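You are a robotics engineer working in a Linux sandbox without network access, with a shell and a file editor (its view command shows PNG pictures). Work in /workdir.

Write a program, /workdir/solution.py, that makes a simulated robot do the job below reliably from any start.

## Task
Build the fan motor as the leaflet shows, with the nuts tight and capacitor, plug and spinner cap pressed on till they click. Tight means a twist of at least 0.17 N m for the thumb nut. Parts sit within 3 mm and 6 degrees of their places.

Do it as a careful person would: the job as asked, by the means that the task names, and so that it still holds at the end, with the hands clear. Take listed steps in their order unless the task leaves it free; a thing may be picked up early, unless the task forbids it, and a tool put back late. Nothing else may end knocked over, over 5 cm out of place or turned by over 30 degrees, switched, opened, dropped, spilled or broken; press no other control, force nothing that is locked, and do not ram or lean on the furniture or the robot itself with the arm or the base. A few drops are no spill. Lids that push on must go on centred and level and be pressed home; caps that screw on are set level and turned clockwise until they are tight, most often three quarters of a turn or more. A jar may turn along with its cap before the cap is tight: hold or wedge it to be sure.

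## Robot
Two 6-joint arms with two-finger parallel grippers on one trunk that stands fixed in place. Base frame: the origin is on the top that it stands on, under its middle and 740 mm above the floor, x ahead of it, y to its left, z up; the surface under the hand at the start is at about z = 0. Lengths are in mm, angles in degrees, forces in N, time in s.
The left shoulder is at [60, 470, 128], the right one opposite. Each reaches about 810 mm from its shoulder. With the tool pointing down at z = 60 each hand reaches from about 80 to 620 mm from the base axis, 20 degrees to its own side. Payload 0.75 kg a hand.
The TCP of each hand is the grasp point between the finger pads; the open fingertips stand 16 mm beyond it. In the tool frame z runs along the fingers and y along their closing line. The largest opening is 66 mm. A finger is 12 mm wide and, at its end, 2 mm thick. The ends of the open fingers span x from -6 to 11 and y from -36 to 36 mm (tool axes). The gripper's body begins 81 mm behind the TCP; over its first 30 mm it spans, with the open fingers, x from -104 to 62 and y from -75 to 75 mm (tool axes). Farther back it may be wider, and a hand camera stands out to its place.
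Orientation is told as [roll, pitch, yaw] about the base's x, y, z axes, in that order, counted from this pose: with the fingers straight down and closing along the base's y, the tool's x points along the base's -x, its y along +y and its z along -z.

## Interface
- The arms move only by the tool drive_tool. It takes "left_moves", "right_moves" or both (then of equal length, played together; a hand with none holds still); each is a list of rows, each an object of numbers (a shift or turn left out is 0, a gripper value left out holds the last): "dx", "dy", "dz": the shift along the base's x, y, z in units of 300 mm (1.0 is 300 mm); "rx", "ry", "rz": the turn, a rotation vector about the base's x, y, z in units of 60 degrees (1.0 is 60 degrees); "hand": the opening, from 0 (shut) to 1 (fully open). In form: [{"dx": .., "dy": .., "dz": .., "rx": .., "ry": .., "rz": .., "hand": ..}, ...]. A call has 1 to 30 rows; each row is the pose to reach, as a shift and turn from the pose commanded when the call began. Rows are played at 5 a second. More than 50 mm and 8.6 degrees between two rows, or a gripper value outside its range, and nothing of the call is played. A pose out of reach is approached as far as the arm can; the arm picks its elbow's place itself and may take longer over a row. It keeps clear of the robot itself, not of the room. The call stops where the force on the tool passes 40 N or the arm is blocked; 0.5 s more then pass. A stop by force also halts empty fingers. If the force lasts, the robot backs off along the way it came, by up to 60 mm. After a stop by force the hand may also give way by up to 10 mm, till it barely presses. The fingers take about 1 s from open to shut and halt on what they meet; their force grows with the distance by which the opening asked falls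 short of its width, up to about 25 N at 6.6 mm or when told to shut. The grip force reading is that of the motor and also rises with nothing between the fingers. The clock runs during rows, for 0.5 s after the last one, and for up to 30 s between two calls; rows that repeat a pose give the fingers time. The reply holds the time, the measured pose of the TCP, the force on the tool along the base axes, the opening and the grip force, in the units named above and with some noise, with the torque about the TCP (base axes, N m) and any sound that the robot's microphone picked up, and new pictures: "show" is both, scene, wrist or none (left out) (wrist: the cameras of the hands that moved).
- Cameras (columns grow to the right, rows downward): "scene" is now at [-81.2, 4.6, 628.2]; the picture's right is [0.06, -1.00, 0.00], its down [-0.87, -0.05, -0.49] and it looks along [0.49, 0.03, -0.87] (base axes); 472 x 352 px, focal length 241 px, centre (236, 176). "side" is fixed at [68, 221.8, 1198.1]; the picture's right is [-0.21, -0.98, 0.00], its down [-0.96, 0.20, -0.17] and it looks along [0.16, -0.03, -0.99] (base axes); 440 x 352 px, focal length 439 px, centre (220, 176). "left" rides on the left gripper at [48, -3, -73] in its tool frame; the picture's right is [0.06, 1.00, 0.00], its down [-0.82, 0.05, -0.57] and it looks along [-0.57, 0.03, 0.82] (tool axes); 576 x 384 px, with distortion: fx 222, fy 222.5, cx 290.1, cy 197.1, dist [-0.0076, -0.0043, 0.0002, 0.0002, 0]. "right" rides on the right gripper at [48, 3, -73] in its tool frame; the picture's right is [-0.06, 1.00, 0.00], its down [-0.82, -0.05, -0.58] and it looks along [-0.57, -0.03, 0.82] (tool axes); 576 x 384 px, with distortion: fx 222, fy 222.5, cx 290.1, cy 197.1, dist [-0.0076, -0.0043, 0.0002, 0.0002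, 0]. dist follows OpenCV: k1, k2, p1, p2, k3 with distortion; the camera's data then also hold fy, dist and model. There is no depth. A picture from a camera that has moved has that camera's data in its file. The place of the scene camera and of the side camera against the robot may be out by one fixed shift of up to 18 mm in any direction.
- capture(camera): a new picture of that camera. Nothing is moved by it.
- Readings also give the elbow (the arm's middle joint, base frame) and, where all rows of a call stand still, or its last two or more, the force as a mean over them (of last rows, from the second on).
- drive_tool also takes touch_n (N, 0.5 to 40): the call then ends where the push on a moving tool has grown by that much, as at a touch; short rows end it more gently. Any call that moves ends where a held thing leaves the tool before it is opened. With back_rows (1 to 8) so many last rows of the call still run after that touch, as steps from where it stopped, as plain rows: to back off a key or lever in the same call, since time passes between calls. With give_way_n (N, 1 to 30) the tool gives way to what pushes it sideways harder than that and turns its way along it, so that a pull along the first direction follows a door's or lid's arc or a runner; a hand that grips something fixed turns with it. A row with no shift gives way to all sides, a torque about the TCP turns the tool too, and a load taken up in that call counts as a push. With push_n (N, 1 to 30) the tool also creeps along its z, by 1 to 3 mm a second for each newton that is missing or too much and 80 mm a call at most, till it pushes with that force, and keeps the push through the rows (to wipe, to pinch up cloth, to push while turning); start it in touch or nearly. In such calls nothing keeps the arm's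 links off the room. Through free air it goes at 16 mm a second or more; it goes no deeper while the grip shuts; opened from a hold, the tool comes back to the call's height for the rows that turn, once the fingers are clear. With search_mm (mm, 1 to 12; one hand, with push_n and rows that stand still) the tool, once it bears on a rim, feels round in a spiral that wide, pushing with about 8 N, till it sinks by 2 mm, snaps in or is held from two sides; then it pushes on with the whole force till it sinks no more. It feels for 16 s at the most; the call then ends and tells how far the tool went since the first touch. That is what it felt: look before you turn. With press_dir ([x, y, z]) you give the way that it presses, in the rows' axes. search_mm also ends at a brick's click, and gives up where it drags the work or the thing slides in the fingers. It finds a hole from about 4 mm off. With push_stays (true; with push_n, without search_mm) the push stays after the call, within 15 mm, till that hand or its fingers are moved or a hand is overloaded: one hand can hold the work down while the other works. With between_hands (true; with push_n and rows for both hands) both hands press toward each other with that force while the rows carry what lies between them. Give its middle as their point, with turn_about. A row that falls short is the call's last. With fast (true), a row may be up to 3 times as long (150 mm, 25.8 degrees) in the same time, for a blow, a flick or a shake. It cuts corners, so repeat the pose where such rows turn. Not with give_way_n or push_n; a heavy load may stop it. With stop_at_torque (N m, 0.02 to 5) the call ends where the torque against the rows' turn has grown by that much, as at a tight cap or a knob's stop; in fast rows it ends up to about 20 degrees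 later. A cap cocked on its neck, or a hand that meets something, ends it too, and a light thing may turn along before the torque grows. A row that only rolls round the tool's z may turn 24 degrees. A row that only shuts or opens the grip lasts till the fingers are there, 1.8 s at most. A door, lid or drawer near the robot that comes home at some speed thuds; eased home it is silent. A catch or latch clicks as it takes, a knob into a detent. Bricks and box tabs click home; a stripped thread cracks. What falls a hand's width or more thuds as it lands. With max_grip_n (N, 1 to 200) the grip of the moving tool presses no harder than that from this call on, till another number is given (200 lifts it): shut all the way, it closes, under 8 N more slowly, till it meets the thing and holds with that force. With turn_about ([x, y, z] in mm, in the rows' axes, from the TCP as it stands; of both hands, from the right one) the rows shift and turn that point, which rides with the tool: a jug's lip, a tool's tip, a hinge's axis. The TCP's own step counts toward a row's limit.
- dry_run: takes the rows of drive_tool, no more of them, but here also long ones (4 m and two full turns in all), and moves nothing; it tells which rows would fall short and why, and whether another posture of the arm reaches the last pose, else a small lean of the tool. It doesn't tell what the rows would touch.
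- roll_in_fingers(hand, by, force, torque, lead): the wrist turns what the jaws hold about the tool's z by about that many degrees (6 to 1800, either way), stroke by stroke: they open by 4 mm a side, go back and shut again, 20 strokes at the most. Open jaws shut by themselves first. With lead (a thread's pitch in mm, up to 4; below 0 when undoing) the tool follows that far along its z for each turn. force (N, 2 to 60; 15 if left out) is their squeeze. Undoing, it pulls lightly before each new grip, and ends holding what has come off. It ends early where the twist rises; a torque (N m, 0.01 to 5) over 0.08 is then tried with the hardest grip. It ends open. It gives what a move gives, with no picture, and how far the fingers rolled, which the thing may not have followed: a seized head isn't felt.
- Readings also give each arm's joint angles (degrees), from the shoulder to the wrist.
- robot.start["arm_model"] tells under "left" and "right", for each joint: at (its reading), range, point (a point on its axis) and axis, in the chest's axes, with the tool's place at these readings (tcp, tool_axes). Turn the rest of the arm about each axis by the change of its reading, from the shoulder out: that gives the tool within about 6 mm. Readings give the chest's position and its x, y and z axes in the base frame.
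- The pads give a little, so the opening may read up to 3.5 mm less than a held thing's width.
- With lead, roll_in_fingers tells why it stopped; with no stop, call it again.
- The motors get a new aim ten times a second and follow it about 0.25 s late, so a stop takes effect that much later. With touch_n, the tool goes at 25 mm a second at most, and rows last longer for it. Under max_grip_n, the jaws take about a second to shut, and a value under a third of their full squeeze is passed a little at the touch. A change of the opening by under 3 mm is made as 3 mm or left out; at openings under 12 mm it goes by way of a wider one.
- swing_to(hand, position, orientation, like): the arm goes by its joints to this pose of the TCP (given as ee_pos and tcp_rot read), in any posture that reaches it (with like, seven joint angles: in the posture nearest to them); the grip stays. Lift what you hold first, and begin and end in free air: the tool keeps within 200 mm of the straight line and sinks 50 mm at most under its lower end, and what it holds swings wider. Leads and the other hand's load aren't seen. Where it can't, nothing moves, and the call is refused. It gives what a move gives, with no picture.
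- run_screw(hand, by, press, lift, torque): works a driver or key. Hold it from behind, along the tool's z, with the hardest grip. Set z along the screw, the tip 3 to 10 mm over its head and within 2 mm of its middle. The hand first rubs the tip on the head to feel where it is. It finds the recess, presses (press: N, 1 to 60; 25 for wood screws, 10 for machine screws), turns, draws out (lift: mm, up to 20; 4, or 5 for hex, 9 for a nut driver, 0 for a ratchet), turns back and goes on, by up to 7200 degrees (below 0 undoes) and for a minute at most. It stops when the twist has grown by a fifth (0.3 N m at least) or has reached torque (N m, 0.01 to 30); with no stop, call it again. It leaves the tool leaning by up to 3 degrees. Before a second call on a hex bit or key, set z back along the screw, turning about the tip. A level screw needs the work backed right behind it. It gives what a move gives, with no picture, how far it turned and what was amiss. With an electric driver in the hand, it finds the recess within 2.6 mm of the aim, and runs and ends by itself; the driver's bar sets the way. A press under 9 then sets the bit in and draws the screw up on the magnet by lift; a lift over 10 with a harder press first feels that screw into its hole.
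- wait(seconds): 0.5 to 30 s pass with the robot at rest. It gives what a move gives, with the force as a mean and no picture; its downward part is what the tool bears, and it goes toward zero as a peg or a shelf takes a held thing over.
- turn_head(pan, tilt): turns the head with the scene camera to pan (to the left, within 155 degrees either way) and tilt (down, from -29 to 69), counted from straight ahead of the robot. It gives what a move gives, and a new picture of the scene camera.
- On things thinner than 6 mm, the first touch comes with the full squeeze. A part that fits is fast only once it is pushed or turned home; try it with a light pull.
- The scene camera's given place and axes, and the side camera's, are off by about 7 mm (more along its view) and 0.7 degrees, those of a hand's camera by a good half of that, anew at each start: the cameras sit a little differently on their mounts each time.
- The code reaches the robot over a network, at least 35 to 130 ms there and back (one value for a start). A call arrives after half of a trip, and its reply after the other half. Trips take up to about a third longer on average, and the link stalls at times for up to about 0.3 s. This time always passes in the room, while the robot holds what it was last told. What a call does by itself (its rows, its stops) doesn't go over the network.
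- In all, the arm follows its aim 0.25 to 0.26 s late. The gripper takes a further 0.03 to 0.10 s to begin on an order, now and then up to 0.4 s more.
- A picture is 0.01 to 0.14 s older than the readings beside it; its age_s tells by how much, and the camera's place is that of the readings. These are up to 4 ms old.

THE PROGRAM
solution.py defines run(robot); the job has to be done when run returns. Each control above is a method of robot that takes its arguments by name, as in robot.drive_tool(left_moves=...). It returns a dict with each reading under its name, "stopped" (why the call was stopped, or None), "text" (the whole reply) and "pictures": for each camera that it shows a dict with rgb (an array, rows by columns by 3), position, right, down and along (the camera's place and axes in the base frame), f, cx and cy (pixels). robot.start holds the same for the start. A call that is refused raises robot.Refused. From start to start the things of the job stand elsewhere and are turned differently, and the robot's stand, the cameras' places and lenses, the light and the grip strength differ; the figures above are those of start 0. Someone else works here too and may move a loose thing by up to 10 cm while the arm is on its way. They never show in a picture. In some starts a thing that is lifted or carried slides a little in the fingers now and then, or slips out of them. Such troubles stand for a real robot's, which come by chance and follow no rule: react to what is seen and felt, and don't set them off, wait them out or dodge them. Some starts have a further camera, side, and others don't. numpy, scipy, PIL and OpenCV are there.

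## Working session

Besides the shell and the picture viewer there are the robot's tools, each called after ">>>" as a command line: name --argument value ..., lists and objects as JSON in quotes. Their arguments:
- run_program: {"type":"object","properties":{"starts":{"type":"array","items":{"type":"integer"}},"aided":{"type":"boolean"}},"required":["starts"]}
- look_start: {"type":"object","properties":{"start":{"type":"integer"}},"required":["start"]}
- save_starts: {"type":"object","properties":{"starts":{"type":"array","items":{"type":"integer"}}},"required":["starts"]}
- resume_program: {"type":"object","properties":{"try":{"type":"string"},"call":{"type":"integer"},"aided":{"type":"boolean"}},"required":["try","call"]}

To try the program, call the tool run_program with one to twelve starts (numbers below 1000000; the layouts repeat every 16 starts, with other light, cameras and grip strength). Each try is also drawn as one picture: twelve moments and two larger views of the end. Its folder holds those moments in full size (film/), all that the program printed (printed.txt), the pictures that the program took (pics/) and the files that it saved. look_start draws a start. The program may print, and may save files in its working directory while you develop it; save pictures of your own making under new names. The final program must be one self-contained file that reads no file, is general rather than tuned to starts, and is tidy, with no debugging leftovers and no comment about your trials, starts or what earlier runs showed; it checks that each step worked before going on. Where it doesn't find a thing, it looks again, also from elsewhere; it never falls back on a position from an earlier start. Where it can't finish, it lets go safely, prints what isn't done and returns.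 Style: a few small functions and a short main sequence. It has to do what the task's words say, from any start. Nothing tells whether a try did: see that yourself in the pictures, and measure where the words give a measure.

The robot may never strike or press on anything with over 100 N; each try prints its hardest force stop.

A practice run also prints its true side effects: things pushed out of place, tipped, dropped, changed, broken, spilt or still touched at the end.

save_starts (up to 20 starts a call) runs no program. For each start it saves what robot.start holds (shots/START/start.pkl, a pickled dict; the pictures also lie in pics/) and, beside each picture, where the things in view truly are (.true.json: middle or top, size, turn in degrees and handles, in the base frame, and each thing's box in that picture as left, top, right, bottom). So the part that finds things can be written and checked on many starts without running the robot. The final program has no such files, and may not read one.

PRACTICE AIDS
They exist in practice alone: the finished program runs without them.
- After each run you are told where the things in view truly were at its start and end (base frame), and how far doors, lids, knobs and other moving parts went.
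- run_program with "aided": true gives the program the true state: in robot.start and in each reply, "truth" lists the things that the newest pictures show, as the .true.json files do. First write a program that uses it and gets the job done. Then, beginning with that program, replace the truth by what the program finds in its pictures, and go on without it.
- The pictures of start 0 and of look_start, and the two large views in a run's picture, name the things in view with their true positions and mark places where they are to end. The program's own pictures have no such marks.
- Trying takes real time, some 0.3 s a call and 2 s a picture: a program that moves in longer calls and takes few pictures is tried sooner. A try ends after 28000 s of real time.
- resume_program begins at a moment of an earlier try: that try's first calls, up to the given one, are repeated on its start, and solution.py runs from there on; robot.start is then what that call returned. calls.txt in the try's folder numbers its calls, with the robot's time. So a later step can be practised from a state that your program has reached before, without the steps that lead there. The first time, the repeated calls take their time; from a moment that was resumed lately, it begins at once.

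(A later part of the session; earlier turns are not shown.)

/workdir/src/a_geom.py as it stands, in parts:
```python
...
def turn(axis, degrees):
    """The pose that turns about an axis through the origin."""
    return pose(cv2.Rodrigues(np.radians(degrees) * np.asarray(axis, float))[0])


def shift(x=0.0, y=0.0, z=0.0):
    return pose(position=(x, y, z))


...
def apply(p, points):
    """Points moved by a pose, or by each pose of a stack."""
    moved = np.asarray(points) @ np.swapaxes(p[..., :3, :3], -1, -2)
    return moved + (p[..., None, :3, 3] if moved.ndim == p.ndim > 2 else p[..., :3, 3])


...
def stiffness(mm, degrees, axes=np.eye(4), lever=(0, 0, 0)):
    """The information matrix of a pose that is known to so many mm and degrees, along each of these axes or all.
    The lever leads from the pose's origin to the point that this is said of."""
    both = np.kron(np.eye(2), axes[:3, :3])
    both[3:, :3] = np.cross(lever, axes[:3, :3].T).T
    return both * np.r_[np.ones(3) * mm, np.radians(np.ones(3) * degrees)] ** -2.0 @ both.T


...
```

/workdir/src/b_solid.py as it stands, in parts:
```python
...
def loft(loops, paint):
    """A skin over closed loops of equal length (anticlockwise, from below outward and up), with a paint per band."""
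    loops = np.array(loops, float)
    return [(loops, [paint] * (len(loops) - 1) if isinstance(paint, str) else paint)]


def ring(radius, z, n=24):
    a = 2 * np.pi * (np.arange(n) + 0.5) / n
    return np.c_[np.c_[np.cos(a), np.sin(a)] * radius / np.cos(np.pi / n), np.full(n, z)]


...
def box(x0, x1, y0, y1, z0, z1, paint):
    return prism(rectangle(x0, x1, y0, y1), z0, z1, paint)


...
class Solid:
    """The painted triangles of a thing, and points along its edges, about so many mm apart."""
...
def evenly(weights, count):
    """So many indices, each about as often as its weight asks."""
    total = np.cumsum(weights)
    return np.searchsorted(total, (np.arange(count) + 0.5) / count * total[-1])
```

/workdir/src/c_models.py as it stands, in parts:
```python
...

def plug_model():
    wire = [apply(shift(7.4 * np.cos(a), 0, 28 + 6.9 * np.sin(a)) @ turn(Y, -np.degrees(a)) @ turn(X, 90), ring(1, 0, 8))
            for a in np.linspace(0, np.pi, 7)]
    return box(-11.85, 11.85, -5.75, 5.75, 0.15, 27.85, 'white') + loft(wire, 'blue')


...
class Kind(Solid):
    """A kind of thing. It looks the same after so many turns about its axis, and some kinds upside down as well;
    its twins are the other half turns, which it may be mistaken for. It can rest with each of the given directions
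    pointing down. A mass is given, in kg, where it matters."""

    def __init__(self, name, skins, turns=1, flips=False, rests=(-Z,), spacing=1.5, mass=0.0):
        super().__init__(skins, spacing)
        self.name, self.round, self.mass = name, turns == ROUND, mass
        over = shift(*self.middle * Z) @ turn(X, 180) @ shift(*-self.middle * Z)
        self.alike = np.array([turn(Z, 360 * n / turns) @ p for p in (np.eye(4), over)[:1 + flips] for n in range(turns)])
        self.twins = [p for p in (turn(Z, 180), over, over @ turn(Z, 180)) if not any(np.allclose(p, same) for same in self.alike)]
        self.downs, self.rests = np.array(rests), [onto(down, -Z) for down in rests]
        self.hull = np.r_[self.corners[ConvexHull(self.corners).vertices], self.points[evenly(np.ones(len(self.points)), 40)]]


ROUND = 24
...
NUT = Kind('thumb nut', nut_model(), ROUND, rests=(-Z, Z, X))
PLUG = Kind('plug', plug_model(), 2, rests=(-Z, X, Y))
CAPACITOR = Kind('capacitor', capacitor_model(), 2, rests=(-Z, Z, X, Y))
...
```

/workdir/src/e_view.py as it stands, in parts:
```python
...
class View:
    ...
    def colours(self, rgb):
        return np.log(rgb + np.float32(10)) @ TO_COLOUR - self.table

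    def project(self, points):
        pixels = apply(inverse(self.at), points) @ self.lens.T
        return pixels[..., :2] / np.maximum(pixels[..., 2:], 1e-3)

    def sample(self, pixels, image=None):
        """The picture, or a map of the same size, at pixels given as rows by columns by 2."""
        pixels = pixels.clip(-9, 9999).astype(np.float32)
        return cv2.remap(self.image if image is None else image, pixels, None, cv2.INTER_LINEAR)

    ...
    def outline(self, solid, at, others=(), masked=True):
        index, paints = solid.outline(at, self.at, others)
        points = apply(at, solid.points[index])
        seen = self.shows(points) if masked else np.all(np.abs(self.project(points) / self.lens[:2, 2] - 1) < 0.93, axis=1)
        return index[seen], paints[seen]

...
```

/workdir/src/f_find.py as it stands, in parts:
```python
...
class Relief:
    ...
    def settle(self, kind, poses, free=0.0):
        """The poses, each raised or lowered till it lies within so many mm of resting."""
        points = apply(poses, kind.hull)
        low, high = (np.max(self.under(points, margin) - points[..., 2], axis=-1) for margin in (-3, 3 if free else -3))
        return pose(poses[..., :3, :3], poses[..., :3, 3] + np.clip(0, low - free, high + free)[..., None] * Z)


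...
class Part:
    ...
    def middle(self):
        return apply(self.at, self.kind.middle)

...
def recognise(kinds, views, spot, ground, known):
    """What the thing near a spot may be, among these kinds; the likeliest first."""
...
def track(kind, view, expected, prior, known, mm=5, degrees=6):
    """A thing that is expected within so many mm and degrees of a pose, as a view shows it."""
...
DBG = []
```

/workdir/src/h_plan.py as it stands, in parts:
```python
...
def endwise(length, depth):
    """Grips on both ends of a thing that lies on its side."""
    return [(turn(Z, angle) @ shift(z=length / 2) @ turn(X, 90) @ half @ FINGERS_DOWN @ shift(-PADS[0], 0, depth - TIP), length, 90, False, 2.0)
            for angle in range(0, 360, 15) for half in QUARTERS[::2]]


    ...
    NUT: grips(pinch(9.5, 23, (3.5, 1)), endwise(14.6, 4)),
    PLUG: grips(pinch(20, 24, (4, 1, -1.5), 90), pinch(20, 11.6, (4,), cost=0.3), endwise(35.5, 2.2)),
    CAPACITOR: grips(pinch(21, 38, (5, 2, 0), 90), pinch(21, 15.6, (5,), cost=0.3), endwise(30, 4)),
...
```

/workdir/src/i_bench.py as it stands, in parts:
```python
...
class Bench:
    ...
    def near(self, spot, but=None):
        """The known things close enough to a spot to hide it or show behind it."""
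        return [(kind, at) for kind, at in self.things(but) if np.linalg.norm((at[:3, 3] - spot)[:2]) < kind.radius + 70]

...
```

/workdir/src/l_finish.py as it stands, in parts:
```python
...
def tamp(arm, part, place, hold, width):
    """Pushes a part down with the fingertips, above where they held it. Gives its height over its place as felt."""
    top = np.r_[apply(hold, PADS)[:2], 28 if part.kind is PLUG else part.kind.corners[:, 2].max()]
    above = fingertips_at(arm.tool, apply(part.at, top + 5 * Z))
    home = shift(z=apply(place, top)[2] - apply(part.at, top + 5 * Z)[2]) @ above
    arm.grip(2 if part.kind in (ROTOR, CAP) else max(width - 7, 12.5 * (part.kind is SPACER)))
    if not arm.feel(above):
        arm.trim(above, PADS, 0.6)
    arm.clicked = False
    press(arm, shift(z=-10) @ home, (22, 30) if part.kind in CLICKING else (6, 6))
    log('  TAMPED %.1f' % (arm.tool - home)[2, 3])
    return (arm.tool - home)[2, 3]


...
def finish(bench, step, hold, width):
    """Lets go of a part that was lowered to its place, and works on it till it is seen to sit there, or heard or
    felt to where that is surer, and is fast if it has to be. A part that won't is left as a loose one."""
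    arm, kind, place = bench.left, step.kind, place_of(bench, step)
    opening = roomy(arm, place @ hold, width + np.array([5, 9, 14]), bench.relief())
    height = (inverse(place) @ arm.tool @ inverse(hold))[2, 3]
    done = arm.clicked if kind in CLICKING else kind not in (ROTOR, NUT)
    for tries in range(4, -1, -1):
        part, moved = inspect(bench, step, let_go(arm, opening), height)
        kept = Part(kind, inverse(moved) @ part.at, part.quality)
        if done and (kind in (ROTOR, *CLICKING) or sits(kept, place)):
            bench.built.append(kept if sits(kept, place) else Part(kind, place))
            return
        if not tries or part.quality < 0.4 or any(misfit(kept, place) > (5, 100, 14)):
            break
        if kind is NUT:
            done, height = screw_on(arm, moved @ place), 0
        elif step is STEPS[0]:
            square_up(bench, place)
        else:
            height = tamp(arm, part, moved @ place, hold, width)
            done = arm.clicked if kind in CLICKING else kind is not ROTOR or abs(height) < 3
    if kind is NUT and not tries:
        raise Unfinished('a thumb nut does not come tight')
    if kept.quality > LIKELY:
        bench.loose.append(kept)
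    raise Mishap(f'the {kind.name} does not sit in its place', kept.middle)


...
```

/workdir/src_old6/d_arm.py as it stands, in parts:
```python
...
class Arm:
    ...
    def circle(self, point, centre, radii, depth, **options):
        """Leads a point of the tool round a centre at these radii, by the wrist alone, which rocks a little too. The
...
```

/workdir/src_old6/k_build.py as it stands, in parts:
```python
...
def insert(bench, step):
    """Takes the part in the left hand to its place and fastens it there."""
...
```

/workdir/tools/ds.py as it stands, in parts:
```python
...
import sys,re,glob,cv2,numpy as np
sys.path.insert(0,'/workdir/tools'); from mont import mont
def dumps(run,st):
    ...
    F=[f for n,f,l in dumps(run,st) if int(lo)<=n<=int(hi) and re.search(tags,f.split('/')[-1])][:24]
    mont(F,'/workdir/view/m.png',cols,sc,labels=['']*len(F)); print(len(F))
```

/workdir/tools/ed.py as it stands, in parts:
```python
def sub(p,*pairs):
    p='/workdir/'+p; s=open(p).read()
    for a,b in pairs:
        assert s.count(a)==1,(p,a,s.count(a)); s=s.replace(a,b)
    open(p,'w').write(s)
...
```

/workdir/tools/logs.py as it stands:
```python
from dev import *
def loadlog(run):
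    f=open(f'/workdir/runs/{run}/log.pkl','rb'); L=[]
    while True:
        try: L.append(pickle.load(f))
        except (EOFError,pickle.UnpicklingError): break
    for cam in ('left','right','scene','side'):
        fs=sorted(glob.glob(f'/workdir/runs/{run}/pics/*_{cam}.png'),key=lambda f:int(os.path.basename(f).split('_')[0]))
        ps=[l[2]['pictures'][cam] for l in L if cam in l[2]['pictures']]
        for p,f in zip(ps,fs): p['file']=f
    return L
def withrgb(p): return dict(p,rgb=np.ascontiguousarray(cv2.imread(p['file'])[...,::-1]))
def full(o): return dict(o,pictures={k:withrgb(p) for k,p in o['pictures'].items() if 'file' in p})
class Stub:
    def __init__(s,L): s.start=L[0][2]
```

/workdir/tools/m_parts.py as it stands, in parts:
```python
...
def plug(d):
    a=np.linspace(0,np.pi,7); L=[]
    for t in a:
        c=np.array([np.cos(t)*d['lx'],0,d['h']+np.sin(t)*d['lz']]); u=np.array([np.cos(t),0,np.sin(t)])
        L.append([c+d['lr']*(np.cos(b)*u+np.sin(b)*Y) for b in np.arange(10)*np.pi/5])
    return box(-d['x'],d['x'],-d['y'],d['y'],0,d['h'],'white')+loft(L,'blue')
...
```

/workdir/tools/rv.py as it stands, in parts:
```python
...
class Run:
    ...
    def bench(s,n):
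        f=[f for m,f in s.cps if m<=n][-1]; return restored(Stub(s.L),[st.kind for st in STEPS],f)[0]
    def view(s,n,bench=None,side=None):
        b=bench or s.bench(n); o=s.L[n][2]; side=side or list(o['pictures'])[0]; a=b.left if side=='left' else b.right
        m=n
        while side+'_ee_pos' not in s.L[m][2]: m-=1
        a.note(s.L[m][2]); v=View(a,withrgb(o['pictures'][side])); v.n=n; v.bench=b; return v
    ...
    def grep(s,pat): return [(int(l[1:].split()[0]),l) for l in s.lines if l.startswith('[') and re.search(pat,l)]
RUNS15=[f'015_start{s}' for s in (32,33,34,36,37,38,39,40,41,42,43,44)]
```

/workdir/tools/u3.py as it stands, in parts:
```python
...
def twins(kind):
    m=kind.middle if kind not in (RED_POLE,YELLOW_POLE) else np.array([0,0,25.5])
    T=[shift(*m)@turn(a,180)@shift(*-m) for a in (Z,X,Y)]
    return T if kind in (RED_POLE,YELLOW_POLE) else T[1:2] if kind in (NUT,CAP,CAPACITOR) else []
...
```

```bash
cd /workdir; cat tools/rv.py tools/ed.py; cat tools/u3.py; grep -n -i "plug" runs/015_start39/dev.txt | head -60 | cut -c1-220
```

```text
# replay of a full run: views at given calls with the calibration of a checkpoint
from logs import *
import zlib,re
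class Run:
    def __init__(s,run):
        s.run=run; s.L=loadlog(run); s.lines=open(f'/workdir/runs/{run}/dev.txt').read().split('\n')
        s.cps=sorted((int(f.split('/')[-1].split('_')[1]),f) for f in glob.glob(f'/workdir/runs/{run}/cp_*') if os.path.getsize(f))
    def bench(s,n):
        f=[f for m,f in s.cps if m<=n][-1]; return restored(Stub(s.L),[st.kind for st in STEPS],f)[0]
    def view(s,n,bench=None,side=None):
        b=bench or s.bench(n); o=s.L[n][2]; side=side or list(o['pictures'])[0]; a=b.left if side=='left' else b.right
        m=n
        while side+'_ee_pos' not in s.L[m][2]: m-=1
        a.note(s.L[m][2]); v=View(a,withrgb(o['pictures'][side])); v.n=n; v.bench=b; return v
    def truth(s,n,name):
        T=s.L[n][2].get('truth') or []; T=T.get('things',[]) if isinstance(T,dict) else T
        return [t for t in T if name in t.get('name',t.get('what',''))]
    def grep(s,pat): return [(int(l[1:].split()[0]),l) for l in s.lines if l.startswith('[') and re.search(pat,l)]
RUNS15=[f'015_start{s}' for s in (32,33,34,36,37,38,39,40,41,42,43,44)]
def sub(p,*pairs):
    p='/workdir/'+p; s=open(p).read()
    for a,b in pairs:
        assert s.count(a)==1,(p,a,s.count(a)); s=s.replace(a,b)
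    open(p,'w').write(s)
def cut(p,a,b,new):
    p='/workdir/'+p; s=open(p).read(); assert s.count(a)==1,(p,a,s.count(a)); i=s.index(a); j=s.index(b,i+1) if b else len(s)
    open(p,'w').write(s[:i]+new+s[j:])
from rv import *
import time
def twins(kind):
    m=kind.middle if kind not in (RED_POLE,YELLOW_POLE) else np.array([0,0,25.5])
    T=[shift(*m)@turn(a,180)@shift(*-m) for a in (Z,X,Y)]
    return T if kind in (RED_POLE,YELLOW_POLE) else T[1:2] if kind in (NUT,CAP,CAPACITOR) else []
res=collections.defaultdict(list)
for run in RUNS15:
    R=Run(run); seen=set()
    for n,l in R.grep(r' refit '):
        cp=max(m for m,f in R.cps if m<=n)
        if cp in seen: continue
        seen.add(cp); b=R.bench(n)
        pl=[l for m,l in R.grep(r' plan ') if cp<=m<=n][-1]; mid=np.array(re.search(r'\] +plan .*?\[(.*?)\]',pl)[1].split(),float)
        part=min(b.loose,key=lambda p:np.linalg.norm(p.middle-mid))
        if not twins(part.kind) or np.linalg.norm(part.middle-mid)>3: continue
        v=R.view(n,b); q=[]; t=time.time()
        for T in [np.eye(4)]+twins(part.kind):
            at=part.at@T; mm, degrees = (1, 3) if part.leans else (0.5, 0.5)
            rested = b.ground().settle(part.kind, at, 2 * part.leans)
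            expected = rested if abs((rested - at)[2, 3]) < 3.5 else at
            q.append(track(part.kind,v,expected,stiffness((3,3,mm),(degrees,degrees,6),lever=apply(at,part.kind.middle)-at[:3,3]),b.near(part.middle,part)).quality)
        tilt=angle_between(part.at[:3,2],Z)
        res[part.kind.name[-4:],int(round(tilt/90))].append((round(q[0],2),*np.round(np.array(q[1:])-q[0],2)))
for k,v in sorted(res.items()):
    v=np.array(v); print(k,len(v),'q',np.percentile(v[:,0],[0,50]),'margins max',v[:,1:].max(0),'2nd',np.sort(v[:,1:],0)[-2] if len(v)>1 else '','median',np.median(v[:,1:],0))
print(time.time()-t)
22:[61 263s]   spot [102.  75.] plug q 0.95 ev 186 [101.  73.   5.] t90; spinner cap q 0.79 ev 100 [105.  76.  13.] t90;
39:[61 263s] plug [101.14  72.61   5.5 ] q 0.95 tilt 90
583:[616 2400s] STEP 14 plug cpu 131
586:[616 2400s]  plan plug [101.14  72.61   5.5 ] move left cost 10.0 lean 90 width 24 tool tilt 0
587:[619 2418s]    refit plug q 1.17 [0.7 0.7] [ 0.3   1.09  0.16  0.04 -0.12 -0.16]
592:[624 2426s]    hold plug gap 22.8 len 388 [0.67 0.67] [-0.62 -0.12 -0.04  0.88 -1.56  0.69] TRUE [125.6  98.2 -28.4] tilt 90
593:[624 2426s]   put plug cost 6.431554029834434 at [127.95 150.     5.8 ] axis [-1.  0.  0.]
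594:[625 2434s]    hold plug gap 22.8 len 387 [0.64 0.64] [-0.09  0.17  0.01 -0.66 -0.59 -0.48] TRUE [117.   20.4 -14.3] tilt 90
596:[630 2441s]    refit plug q 1.20 [0.73 0.73] [-0.47  0.62 -0.27 -0.02 -0.28  0.1 ]
598:[630 2441s]  plan plug [109.34 149.51   5.45] move left cost 4.7 lean 45 width 24 tool tilt 45
599:[631 2450s]    refit plug q 1.01 [0.63 0.63] [-0.   -1.01  0.7   0.08 -0.49 -0.14]
603:[635 2456s]    hold plug gap 22.8 len 320 [0.53 0.53] [-1.06  0.23  0.4   0.44 -1.02 -0.81] TRUE [117.   21.2 -30.3] tilt 90
604:[635 2456s]   put plug cost 0.8017911735545112 at [110. 186.   0.] axis [-0. -0.  1.]
605:[637 2466s]    hold plug gap 22.8 len 295 [0.58 0.45] [ 5.42  0.24  4.59 -1.08 15.34  0.44] TRUE [119.9 -14.3 -24.8] tilt 90
607:[642 2474s]    refit plug q 0.92 [0.26 0.58] [ 3.21 -5.82 -0.   -0.22 -0.08  0.54]
609:[642 2474s]  plan plug [113.24 180.93  17.95] direct left cost 0.1 lean 0 width 24 tool tilt 0
610:[643 2478s]    refit plug q 1.01 [0.62 0.62] [-0.28 -0.39 -0.08 -0.24 -0.04 -0.09]
616:[650 2487s]    hold plug gap 22.8 len 347 [0.44 0.44] [-1.04 -0.47  1.13  1.23  1.4   0.94] TRUE [113.8  -6.9 -40.7] tilt 90
617:[652 2496s]    hold plug gap 22.8 len 341 [0.44 0.44] [-0.34  0.07  1.2   0.14  1.48  0.31] TRUE [  3.9 -53.6 -10.2] tilt 2
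619:[653 2499s]    hold plug gap 22.8 len 329 [0.43 0.43] [-0.02 -0.28  0.18  0.64  0.29 -0.04] TRUE [  2.9 -51.5  -9.4] tilt 2
627:[661 2508s]  PECK plug (0, 0) height 6.5 blocked -2.5
628:[662 2510s]    hold plug gap 22.8 len 333 [0.44 0.44] [-0.31  0.41  0.34 -0.95 -0.16  0.12] TRUE [  2.4 -55.5   2. ] tilt 2
636:[670 2519s]  PECK plug (-1.1, 0) height 5.7 blocked -3.3
637:[671 2520s]    hold plug gap 22.8 len 323 [0.44 0.44] [ 0.95 -0.34  0.05  0.72  1.89  0.47] TRUE [  4.2 -53.   -1. ] tilt 2
645:[679 2529s]  PECK plug (1.1, 0) height 6.0 blocked -3.0
646:[680 2531s]    hold plug gap 22.8 len 321 [0.38 0.38] [ 1.01 -0.18 -0.06  0.44  1.94 -0.65] TRUE [  7.9 -53.7   1.7] tilt 2
654:[688 2540s]  PECK plug (-0.5, 0.8) height 4.7 blocked -4.3
655:[689 2541s]    hold plug gap 22.8 len 312 [0.39 0.31] [ -6.77   0.08  -0.34  -0.19 -15.12  -0.39] TRUE [  7.6 -57.4  -0.6] tilt 2
662:[695 2549s]  PECK plug (-0.5, -0.8) height 4.3 IN
666:[701 2558s]  SEEN plug released at 4.1 [0.64 0.84 0.84] [-1.39 -0.44  3.51  9.65 -3.04  0.32] OFF TRUE [  6.  -49.6   9.3] tilt 2
671:[712 2575s]  SEEN plug released at 0.0 [0.55 0.58 0.48] [ 1.36 -1.21 -0.12  5.02  1.23 -0.01] OFF TRUE [  1.7 -50.4  12.5] tilt 2
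678:[722 2588s]  SEEN plug released at 0.0 [0.47] [ 0.34 -1.58  0.04  2.41 -0.02 -0.54] sits TRUE [  3.3 -50.8  12. ] tilt 2
685:[732 2602s]  SEEN plug released at 0.0 [0.46] [ 0.32 -1.67  0.06  3.06  0.37  0.24] sits TRUE [  3.2 -50.5  12.1] tilt 2
692:[742 2615s]  SEEN plug released at 0.0 [0.44] [ 0.36 -1.57  0.06  2.64 -0.3  -0.52] sits TRUE [  3.5 -50.5  12. ] tilt 2
693:[742 2615s] MISHAP the plug does not sit in its place [314.75 213.36  42.09]
704:[755 2676s]   spot [299.75 204.36] plug q 0.68 ev 42 [312. 198.  40.] t141;
707:[755 2676s]  plan plug [312.5  197.55  40.04] move left cost 10.5 lean 98 width 24 tool tilt 44
708:[757 2690s]    refit plug q 0.78 [0.68 0.47] [ 0.02 -0.23  0.08 -1.05 -0.65  1.1 ]
713:[762 2698s]    hold plug gap 22.8 len 350 [0.41 0.41] [-0.56  0.5   1.99  0.31 -1.9   0.54] TRUE [  7.4 -34.5 -18.8] tilt 2
714:[762 2698s]   put plug cost 6.701851928820748 at [260.05 294.     5.8 ] axis [ 1. -0.  0.]
715:[764 2707s]    hold plug gap 22.8 len 363 [0.65 0.65] [-0.26 -0.3   0.44 -0.94 -0.03 -0.18] TRUE [ -50.3 -120.9  -12.3] tilt 90
717:[769 2714s]    refit plug q 1.08 [0.66 0.66] [-0.37 -0.05 -0.54  0.02 -0.3   0.35]
719:[769 2714s]  plan plug [277.93 294.15   5.36] move left cost 4.8 lean 52 width 24 tool tilt 37
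720:[770 2719s]    refit plug q 0.90 [0.54 0.54] [-0.24  0.17  0.07  0.   -0.18  0.04]
726:[776 2728s]    hold plug gap 22.8 len 356 [0.54 0.54] [ 0.23  0.05  0.85  0.09  4.92 -0.23] TRUE [ -48.3 -124.7  -26.2] tilt 90
727:[776 2728s]   put plug cost 1.1000314032581688 at [290. 294.   0.] axis [ 0. -0.  1.]
728:[778 2739s]    hold plug gap 22.8 len 314 [0.35 0.35] [ 1.16  0.32 -3.34 -1.16  5.97 -0.41] TRUE [  25.8 -132.4   16.5] tilt 2
730:[783 2747s]    refit plug q 0.51 [0.36 0.34] [-4.77 23.73 -1.91 -0.26 -0.32  1.09]
732:[783 2747s]  plan plug [285.1  318.15  16.04] direct left cost 0.2 lean 0 width 24 tool tilt 0
733:[785 2754s]    refit plug q -0.18 [0.04 0.06] [  5.65 -12.75   2.06  -0.01  -0.05  -5.7 ]
734:[785 2754s] MISHAP the plug is no longer where it was [285.1  318.15  16.04]
737:[792 2778s]   spot [300.1  276.15] plug q 0.70 ev 79 [288. 293.  17.] t0; plug q 0.70 ev 69 [290. 286.  12.] t90;
740:[792 2778s]  plan plug [287.8  292.77  17.39] direct left cost 0.2 lean 0 width 24 tool tilt 0
741:[794 2787s]    refit plug q 0.54 [0.44 0.44] [ 0.13 -0.1   0.1   0.13 -0.05 -0.07]
747:[801 2796s]    hold plug gap 22.8 len 339 [0.48 0.48] [-0.11 -0.17  1.28  0.93  1.33  0.53] TRUE [ -13.7 -119.5   51.8] tilt 0
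748:[804 2812s]    hold plug gap 22.8 len 332 [0.39 0.39] [-0.12  1.06  1.28 -2.34  1.46 -0.76] TRUE [  6.  -55.6  -8.3] tilt 2
750:[805 2815s]    hold plug gap 22.8 len 324 [0.4 0.4] [-0.36 -0.95  0.69  1.91  0.12  0.59] TRUE [  3.5 -55.2  -7.7] tilt 2
758:[813 2824s]  PECK plug (0, 0) height 5.3 blocked -3.7
759:[814 2826s]    hold plug gap 22.8 len 323 [0.41 0.33] [-2.14 -0.03 -0.93  0.28 -7.03  0.08] TRUE [  6.  -55.5   1.1] tilt 2
767:[822 2835s]  PECK plug (-1.1, 0) height 5.5 blocked -3.5
```

```bash
cd /workdir; cat > /tmp/e.py <<'EOF'
import sys; sys.path.insert(0,'/workdir/tools')
from ed import *
sub('src/c_models.py',
("""def plug_model():
    wire = [apply(shift(7.4 * np.cos(a), 0, 28 + 6.9 * np.sin(a)) @ turn(Y, -np.degrees(a)) @ turn(X, 90), ring(1, 0, 8))
            for a in np.linspace(0, np.pi, 7)]
    return box(-11.85, 11.85, -5.75, 5.75, 0.15, 27.85, 'white') + loft(wire, 'blue')
""","""def loop_model():
    \"\"\"The wire on top of the plug.\"\"\"
    return loft([apply(shift(7.4 * np.cos(a), 0, 28 + 6.9 * np.sin(a)) @ turn(Y, -np.degrees(a)) @ turn(X, 90), ring(1, 0, 8))
                 for a in np.linspace(0, np.pi, 7)], 'blue')
"""),
("""    pointing down. A mass is given, in kg, where it matters.\"\"\"

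    def __init__(self, name, skins, turns=1, flips=False, rests=(-Z,), spacing=1.5, mass=0.0):
        super().__init__(skins, spacing)
        self.name, self.round, self.mass = name, turns == ROUND, mass
""","""    pointing down. A mass is given, in kg, where it matters. Limp skins show, but bear nothing.\"\"\"

    def __init__(self, name, skins, turns=1, flips=False, rests=(-Z,), spacing=1.5, mass=0.0, limp=()):
        super().__init__([*skins, *limp], spacing)
        firm = Solid(skins, spacing) if limp else self
        self.name, self.round, self.mass, self.corners, self.middle = name, turns == ROUND, mass, firm.corners, firm.middle
"""),
("self.points[evenly(np.ones(len(self.points)), 40)]]","firm.points[evenly(np.ones(len(firm.points)), 40)]]"),
("PLUG = Kind('plug', plug_model(), 2, rests=(-Z, X, Y))","PLUG = Kind('plug', box(-11.85, 11.85, -5.75, 5.75, 0.15, 27.85, 'white'), 2, rests=(-Z, Z, X, Y), limp=loop_model())"),
)
sub('src/h_plan.py',("endwise(35.5, 2.2)","endwise(28, 4)"))
sub('src/l_finish.py',("28 if part.kind is PLUG else part.kind.corners[:, 2].max()]","part.kind.corners[:, 2].max()]"),
("if not tries or part.quality < 0.4 or any(","if not tries or part.quality < 0.4 or height < -5 or any("))
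EOF
python3 /tmp/e.py; cat tools/logs.py | head -40; cat > tools/u4.py <<'EOF'
from rv import *
import time
for run in RUNS15:
    R=Run(run)
    for n,l in R.grep(r' refit plug'):
        b=R.bench(n); v=R.view(n,b)
        # where: the plug under the tool
        spot=apply(v.tool,[3,0,45])*[1,1,0]
        ground=b.ground(); b.loose=[p for p in b.loose if p.kind is not PLUG]
        parts=recognise([PLUG],[v],spot,ground,b.near(spot))
        if not parts: print(run,n,'none'); continue
        part=parts[0]; q=[]
        for T in [np.eye(4)]+PLUG.twins:
            at=part.at@T; mm, degrees = (1, 3) if part.leans else (0.5, 0.5)
            rested = ground.settle(part.kind, at, 2 * part.leans)
            expected = rested if abs((rested - at)[2, 3]) < 3.5 else at
            p=track(part.kind,v,expected,stiffness((3,3,mm),(degrees,degrees,6),lever=at[:3,:3]@PLUG.middle),b.near(part.middle,part))
            q.append(p.quality)
        print(run,n,l.split('q ')[1][:4],'rec %.2f'%part.quality,part.middle.round(),part.at[:3,2].round(1),np.array(q))
EOF
cd tools; time python3 u4.py
```

```text
from dev import *
def loadlog(run):
    f=open(f'/workdir/runs/{run}/log.pkl','rb'); L=[]
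    while True:
        try: L.append(pickle.load(f))
        except (EOFError,pickle.UnpicklingError): break
    for cam in ('left','right','scene','side'):
        fs=sorted(glob.glob(f'/workdir/runs/{run}/pics/*_{cam}.png'),key=lambda f:int(os.path.basename(f).split('_')[0]))
        ps=[l[2]['pictures'][cam] for l in L if cam in l[2]['pictures']]
        for p,f in zip(ps,fs): p['file']=f
    return L
def withrgb(p): return dict(p,rgb=np.ascontiguousarray(cv2.imread(p['file'])[...,::-1]))
def full(o): return dict(o,pictures={k:withrgb(p) for k,p in o['pictures'].items() if 'file' in p})
class Stub:
    def __init__(s,L): s.start=L[0][2]
015_start32 488 1.22 rec 1.01 [ 234. -281.   14.] [-0.  -0.8 -0.6] [1.21 0.99 0.99]
015_start32 499 1.26 rec 1.17 [136. -50.   6.] [ 1. -0.  0.] [1.25 1.04 1.03]
015_start32 503 1.04 rec 1.05 [135. -49.   6.] [ 1. -0. -0.] [1.03 0.93 0.93]
015_start32 514 1.12 rec 1.06 [148. 144.  14.] [-0. -0.  1.] [1.1  0.99 1.01]
015_start32 517 0.68 rec 0.72 [146. 142.  14.] [-0. -0.  1.] [0.7  0.73 0.67]
015_start36 562 1.07 rec 1.09 [ 107. -119.    6.] [1.  0.2 0. ] [1.05 0.95 0.95]
015_start36 574 1.08 rec 1.08 [137. -57.  14.] [-0. -0.  1.] [1.04 0.9  0.9 ]
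015_start36 578 0.56 rec 0.62 [127. -62.  15.] [0.2 0.2 1. ] [0.7  0.67 0.66]
015_start36 579 0.58 rec 0.76 [129. -63.  14.] [0.1 0.2 1. ] [0.79 0.91 0.84]
015_start39 619 1.17 rec 1.15 [105.  76.   6.] [-0.9 -0.5 -0. ] [1.12 1.09 1.08]
015_start39 630 1.20 rec 1.21 [113. 150.   6.] [-1. -0. -0.] [1.18 1.08 1.1 ]
015_start39 631 1.01 rec 1.01 [114. 149.   6.] [-1. -0. -0.] [1.   1.05 1.05]
015_start39 642 0.92 rec 0.91 [113. 181.  14.] [-0.  0.  1.] [0.88 1.01 1.  ]
015_start39 643 1.01 rec 1.04 [113. 181.  14.] [0. 0. 1.] [1.   1.11 1.1 ]
015_start39 757 0.78 rec 0.62 [312. 217.  38.] [-1.   0.   0.1] [0.67 0.64 0.58]
015_start39 769 1.08 rec 1.16 [274. 294.   6.] [-1. -0. -0.] [1.15 1.07 1.06]
015_start39 770 0.90 rec 0.89 [274. 294.   6.] [-1. -0.  0.] [1.01 0.9  0.88]
015_start39 783 0.51 rec 0.57 [285. 322.  11.] [-0.2 -1.  -0. ] [0.6  0.49 0.49]
015_start39 785 -0.1 rec 0.73 [287. 283.  17.] [ 0.6 -0.5  0.6] [0.82 0.83 0.82]
015_start39 794 0.54 rec 0.74 [288. 293.  14.] [ 0.  0. -1.] [0.81 0.57 0.58]
015_start39 879 0.96 rec 1.17 [313. 294.  14.] [-0.  0. -1.] [1.25 0.97 0.95]
015_start39 880 0.98 rec 1.20 [312. 294.  14.] [-0.  0. -1.] [1.26 0.99 0.95]
015_start42 653 0.59 rec 0.64 [ 545. -131.    5.] [ 1.   0.3 -0. ] [0.63 0.5  0.5 ]
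015_start42 665 0.82 rec 0.94 [253. -48.  18.] [1. 0. 0.] [0.83 0.65 0.67]
015_start42 667 0.97 rec 1.05 [251. -49.  18.] [ 1.  0. -0.] [0.98 0.91 0.88]
015_start42 678 none
015_start42 684 0.40 rec 0.42 [258. -47.  26.] [-0. -0.  1.] [0.38 0.36 0.41]
015_start42 689 0.45 rec 0.48 [257. -47.  26.] [ 0. -0.  1.] [0.45 0.48 0.43]
015_start42 764 1.08 rec 1.11 [327. 288.  14.] [ 0. -0.  1.] [1.08 1.23 1.22]
015_start42 765 1.08 rec 1.15 [327. 288.  14.] [ 0. -0.  1.] [1.12 1.24 1.25]
015_start43 584 1.01 rec 1.05 [ 448. -319.    6.] [-0.7 -0.7 -0. ] [1.02 0.97 0.98]
015_start43 596 0.91 rec 0.94 [316. -20.  18.] [-1. -0. -0.] [0.88 0.78 0.8 ]
015_start43 598 0.71 rec 0.70 [332. -19.  19.] [-1.  0. -0.] [0.7  0.78 0.76]
015_start43 599 0.63 rec 0.63 [333. -20.  18.] [1.  0.1 0. ] [0.63 0.61 0.64]
015_start43 612 1.00 rec 1.02 [199. -24.  14.] [-0.  0.  1.] [0.98 1.13 1.13]
015_start43 616 1.02 rec 1.06 [197. -24.  14.] [-0.  0.  1.] [1.03 1.23 1.22]
real	0m21.056s
user	0m20.262s
sys	0m0.422s
```

```bash
cd /workdir/tools; cat > u5.py <<'EOF'
from rv import *
ims=[]
for s,n in ((32,488),(32,514),(36,562),(36,574),(39,619),(39,630),(39,631),(39,642),(39,643),(39,769),(39,880),(42,653),(42,665),(42,684),(42,765),(43,584),(43,596),(43,598),(43,612),(43,616)):
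    R=Run(f'015_start{s}'); b=R.bench(n); v=R.view(n,b); u=v.project(apply(v.tool,[3,0,48]))
    im=cv2.getRectSubPix(np.ascontiguousarray(v.image[...,::-1]),(100,100),tuple(np.float64(u)))[::-1,::-1]
    im=cv2.resize(np.ascontiguousarray(im),None,fx=3,fy=3,interpolation=cv2.INTER_CUBIC); cv2.putText(im,f'{s}/{n}',(4,16),0,.55,(0,255,255),2); ims.append(im)
cv2.imwrite('/workdir/view/m.png',np.vstack([np.hstack(ims[i:i+5]) for i in range(0,20,5)]))
EOF
python3 u5.py
```

```text
(no output)
```

View /workdir/view/m.png

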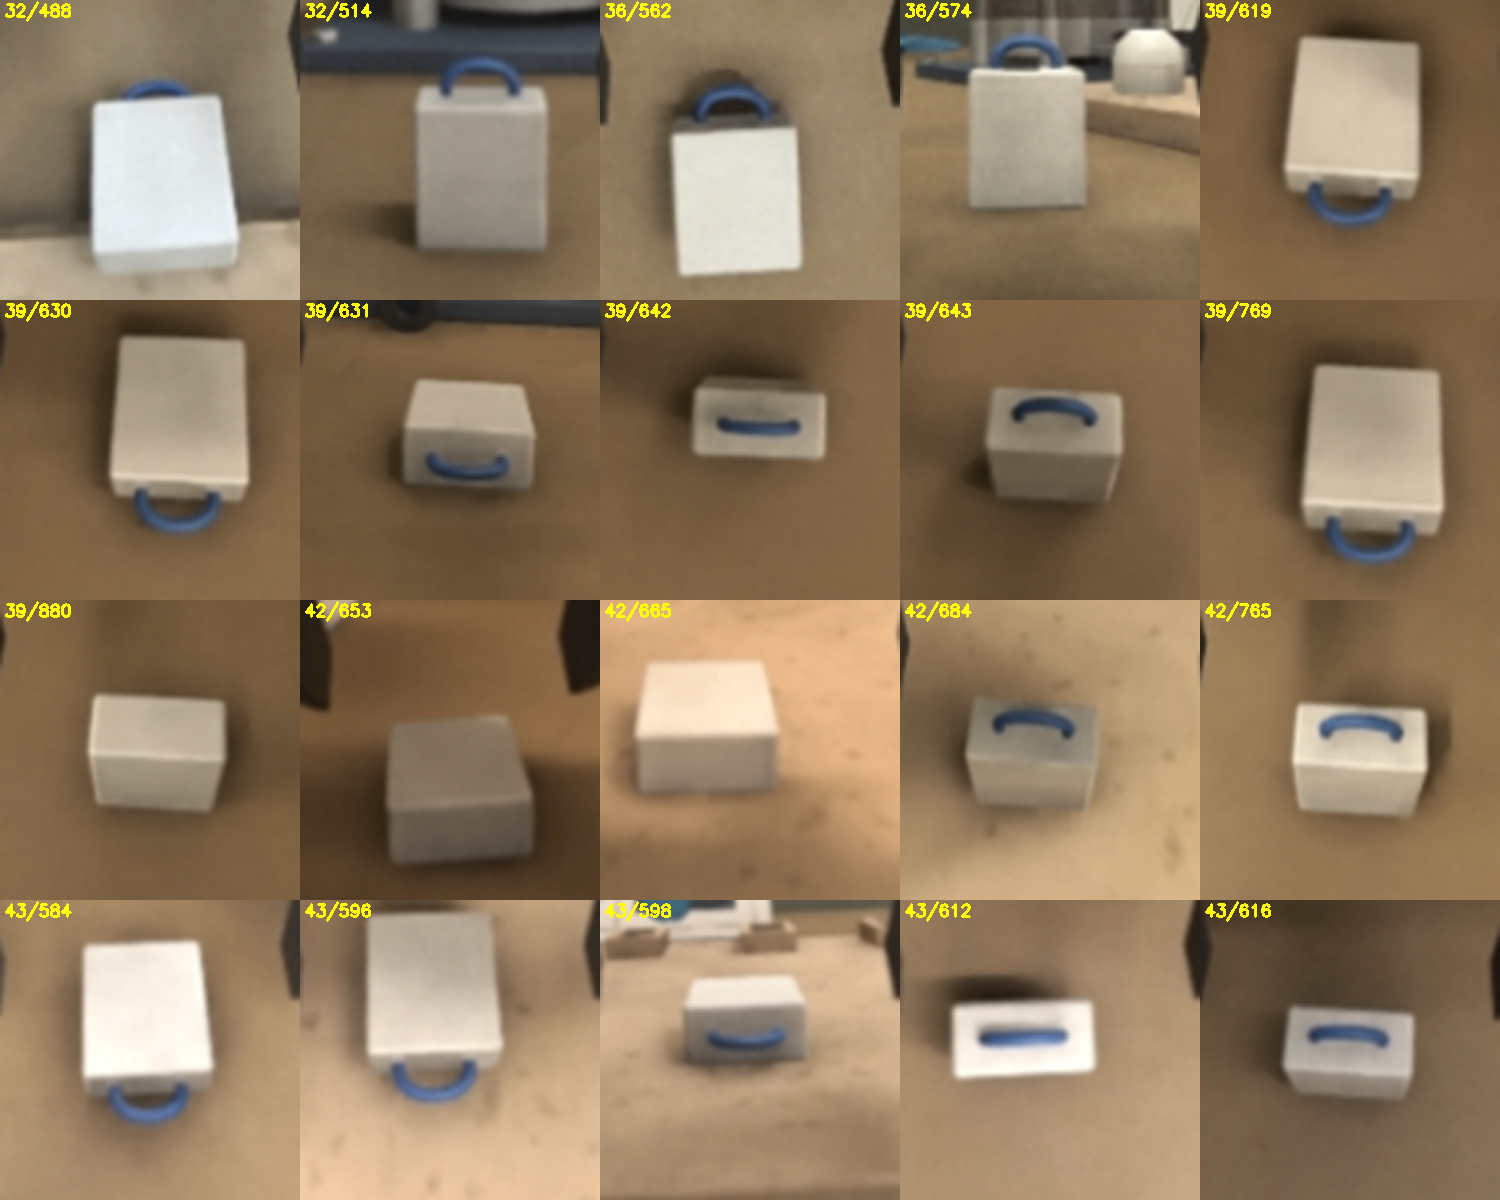

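```bash
cd /workdir/tools; cat > u6.py <<'EOF'
from rv import *
C=[]
for s,n in ((32,488),(32,514),(36,562),(36,574),(39,619),(39,630),(39,631),(39,642),(39,643),(39,769),(42,765),(43,584),(43,596),(43,612),(43,616)):
    R=Run(f'015_start{s}'); b=R.bench(n); v=R.view(n,b); spot=apply(v.tool,[3,0,45])*[1,1,0]; b.loose=[p for p in b.loose if p.kind is not PLUG]
    p=recognise([PLUG],[v],spot,b.ground(),b.near(spot))[0]
    best=max((p.at@T for T in [np.eye(4)]+PLUG.twins),key=lambda at: v.colours(v.sample(v.project(apply(at,np.array([[7.4*np.cos(a),0,28+6.9*np.sin(a)] for a in np.linspace(.5,2.6,9)])))[None])[0])[:,1].mean())
    C.append((v,best,s,n))
def model(a0,h,r,z0=28):
    return Kind('plug', box(-11.85, 11.85, -5.75, 5.75, 0.15, 27.85, 'white'), 2, rests=(-Z, Z, X, Y), limp=loft([apply(shift(a0 * np.cos(a), 0, z0 + h * np.sin(a)) @ turn(Y, -np.degrees(a)) @ turn(X, 90), ring(r, 0, 12)) for a in np.linspace(0, np.pi, 7)], 'blue'))
for a0,h,r in ((7.4,6.9,1),(7.4,6.9,1.4),(7,7,1.4),(6.5,6.5,1.4),(6.5,6.5,1.1),(6,6,1.4),(6.5,6,1.3),(6.5,7,1.3),(7,6.5,1.3)):
    K=model(a0,h,r); q=[]
    for v,at,s,n in C:
        q.append([track(K,v,at@T,stiffness((3,3,1),(3,3,6)),[],1,1).quality for T in [np.eye(4),K.twins[0]]])
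    q=np.array(q); print(a0,h,r,'%.3f'%q[:,0].mean(),(q[:,0]-q[:,1]).round(2))
EOF
python3 u6.py
```

```text
7.4 6.9 1 1.104 [ 0.24  0.07  0.12  0.13  0.06  0.13 -0.04 -0.14 -0.11  0.11 -0.16  0.06  0.09 -0.21 -0.18]
7.4 6.9 1.4 1.090 [ 0.22  0.08  0.12  0.13  0.04  0.07 -0.05 -0.02 -0.11  0.07 -0.12  0.04  0.03 -0.21 -0.2 ]
7 7 1.4 1.240 [ 0.01  0.07  0.06  0.03  0.06  0.07  0.04  0.13  0.04  0.07  0.02  0.08  0.05 -0.01 -0.01]
6.5 6.5 1.4 1.238 [ 0.03  0.01  0.07  0.03  0.06  0.06  0.02  0.01  0.01  0.07  0.03  0.06  0.03  0.   -0.  ]
6.5 6.5 1.1 1.235 [ 0.    0.02  0.05  0.02  0.05  0.06  0.   -0.02  0.04  0.06  0.03  0.05  0.04 -0.01 -0.02]
6 6 1.4 1.236 [ 0.01  0.01  0.05  0.    0.06  0.05  0.02  0.11  0.02  0.07  0.03  0.06  0.03 -0.01 -0.04]
6.5 6 1.3 1.119 [ 0.22  0.03  0.13  0.09  0.06  0.1  -0.08 -0.01 -0.07  0.06 -0.09  0.11  0.03 -0.19 -0.17]
6.5 7 1.3 1.115 [ 0.24  0.06  0.12  0.12  0.07  0.09 -0.02  0.01 -0.09  0.09 -0.1   0.09  0.08 -0.2  -0.16]
7 6.5 1.3 1.120 [ 0.22  0.05  0.15  0.13  0.07  0.12 -0.04  0.03 -0.1   0.07 -0.08  0.11  0.13 -0.19 -0.19]
```

```bash
cd /workdir/tools; cat >> u6.py <<'EOF'
ims=[]
for K in (model(7.4,6.9,1),model(7,7,1.4)):
  print(len(K.points),K.sharp.sum())
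  for v,at,s,n in C[1:15:3]:
    p=track(K,v,at,stiffness((3,3,1),(3,3,6)),[],1,1); u=v.project(p.middle).round(); sc=5
    im=cv2.resize(cv2.getRectSubPix(np.ascontiguousarray(v.image[...,::-1]),(80,80),tuple(u+.5)),None,fx=sc,fy=sc,interpolation=cv2.INTER_CUBIC)
    idx=v.outline(K,p.at)[0]
    for x,y in (v.project(apply(p.at,K.points[idx]))-u+39.5)*sc: cv2.circle(im,(int(x),int(y)),1,(0,255,0),-1)
    ims.append(im[::-1,::-1]); print(DBG[-2:])
cv2.imwrite('/workdir/view/m.png',np.vstack([np.hstack(ims[i:i+5]) for i in range(0,10,5)]))
EOF
sed -i 's/^for a0,h,r in .*/for a0,h,r in ():/' u6.py; python3 u6.py | sed 's/np.float[0-9]*//g' | cut -c1-200
```

```text
200 200
[('plug', 5, (0.7158470572293729), (0.15586211609060302), (0.3096692911169098), (322.0749118357887)), ('plug', 5, (0.7142221475182041), (0.15586211609060302), (0.3096692911169098), (322.0749118357887)
[('plug', 91, (0.6762001046708044), (0.18498607549191315), (0.3163319709927868), (326.9747875800736)), ('plug', 91, (0.6773072608278187), (0.18685394085876536), (0.3163319709927868), (326.974787580073
[('plug', 1, (0.5751007506948042), (0.1800476208903009), (0.17085098925300002), (224.5371266640522)), ('plug', 5, (0.659314229175003), (0.18307422399416123), (0.1841243095070634), (215.2542448131676))
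[('plug', 1, (0.6965782633504563), (0.18284750077975764), (0.24840112409035206), (272.79635297704647)), ('plug', 1, (0.6966501662671973), (0.18284750077975764), (0.24840112409035206), (272.79635297704
[('plug', 2, (0.6092580348074086), (0.19850295353648725), (0.18913516399027663), (215.2542448131676)), ('plug', 1, (0.6115822182765157), (0.19856614666319922), (0.18699562427400082), (215.254244813167
168 168
[('plug', 2, (0.7670721811378886), (0.15762796646388186), (0.3588240475175893), (297.539443178298)), ('plug', 5, (0.8124395111923071), (0.1573515615564106), (0.34961018921228876), (266.6810614718066))
[('plug', 91, (0.7948197163184662), (0.1772500331887742), (0.3426213829182918), (272.53860938048354)), ('plug', 91, (0.7949598263660441), (0.1772500331887742), (0.3426213829182918), (272.5386093804835
[('plug', 1, (0.7067653199247853), (0.14712834431007968), (0.21426111363710762), (182.2387998556984)), ('plug', 5, (0.8023206173007171), (0.1479701046383895), (0.20581838453675197), (177.1046460838975
[('plug', 1, (0.8518416147559107), (0.1748893492200174), (0.2846274961945129), (231.02083295860274)), ('plug', 1, (0.8517926765824749), (0.1748893492200174), (0.2846274961945129), (231.02083295860274)
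[('plug', 1, (0.8235459725255906), (0.1605070447663793), (0.20539173997945118), (177.10464608389753)), ('plug', 1, (0.7408783880682364), (0.15988579981677511), (0.20515324094080675), (177.104646083897
```

View /workdir/view/m.png

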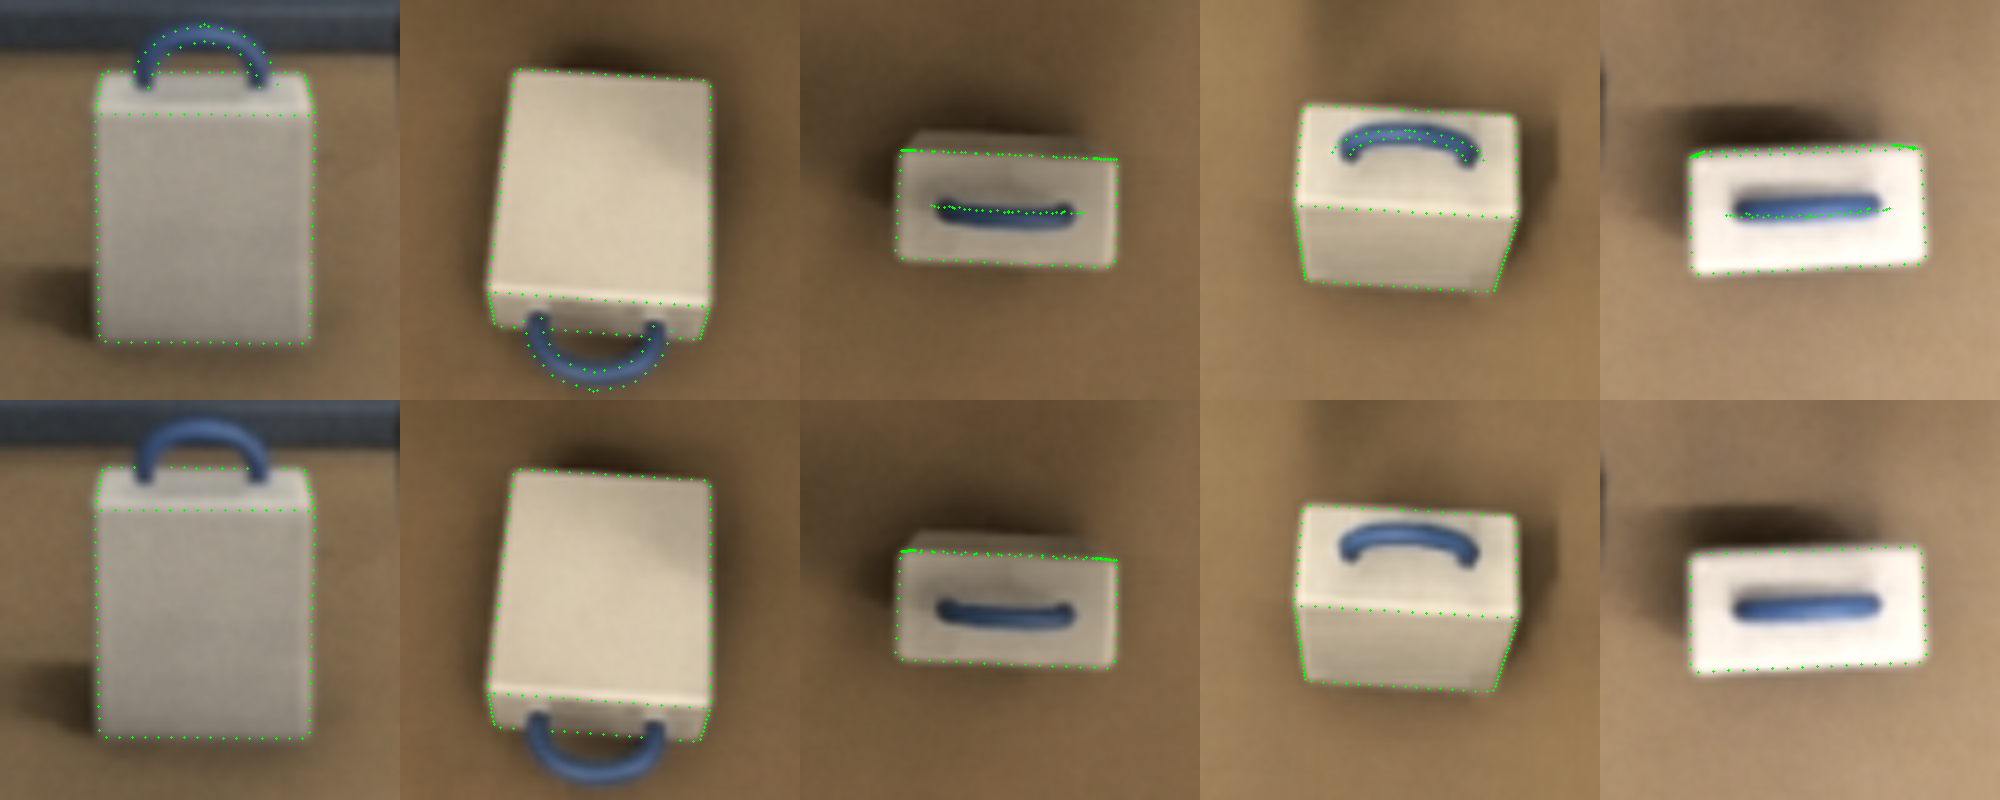

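```bash
cd /workdir/tools; sed -i 's/ @ turn(X, 90), ring(r, 0, 12))/, ring(r, 0, 12))/; s/^for a0,h,r in ():/for a0,h,r in ((7,7,1),(7,7,1.2),(7,7,1.4),(6.5,6.5,1.2),(7,6.5,1.2),(7,7.5,1.2),(7.5,7,1.2),(6.6,7,1.2)):/; /^ims=\[\]/,$d' u6.py; python3 u6.py
```

```text
7 7 1 1.132 [ 0.21  0.08  0.1   0.12  0.06  0.12 -0.06  0.04 -0.04  0.11 -0.05  0.06  0.06 -0.07 -0.08]
7 7 1.2 1.142 [ 0.25  0.1   0.11  0.14  0.05  0.1  -0.08  0.06 -0.03  0.09 -0.03  0.09  0.05 -0.04 -0.07]
7 7 1.4 1.125 [ 0.24  0.08  0.14  0.13  0.04  0.09 -0.08  0.04 -0.06  0.05 -0.06  0.1   0.06 -0.1  -0.05]
6.5 6.5 1.2 1.151 [ 0.23  0.05  0.12  0.13  0.08  0.12 -0.05 -0.08 -0.04  0.11 -0.03  0.11  0.07 -0.05 -0.06]
7 6.5 1.2 1.151 [ 0.21  0.06  0.15  0.14  0.07  0.13 -0.04 -0.07 -0.01  0.11 -0.05  0.12  0.06 -0.05 -0.07]
7 7.5 1.2 1.122 [ 0.21  0.09  0.12  0.14  0.04  0.09 -0.08 -0.07 -0.02  0.1  -0.04  0.07  0.07 -0.05 -0.07]
7.5 7 1.2 1.116 [ 0.2   0.07  0.12  0.14  0.03  0.07 -0.06 -0.08 -0.04  0.08 -0.02  0.04  0.03 -0.07 -0.04]
6.6 7 1.2 1.140 [ 0.22  0.06  0.12  0.11  0.05  0.1  -0.06  0.07  0.    0.1  -0.01  0.09  0.08 -0.04 -0.06]
```

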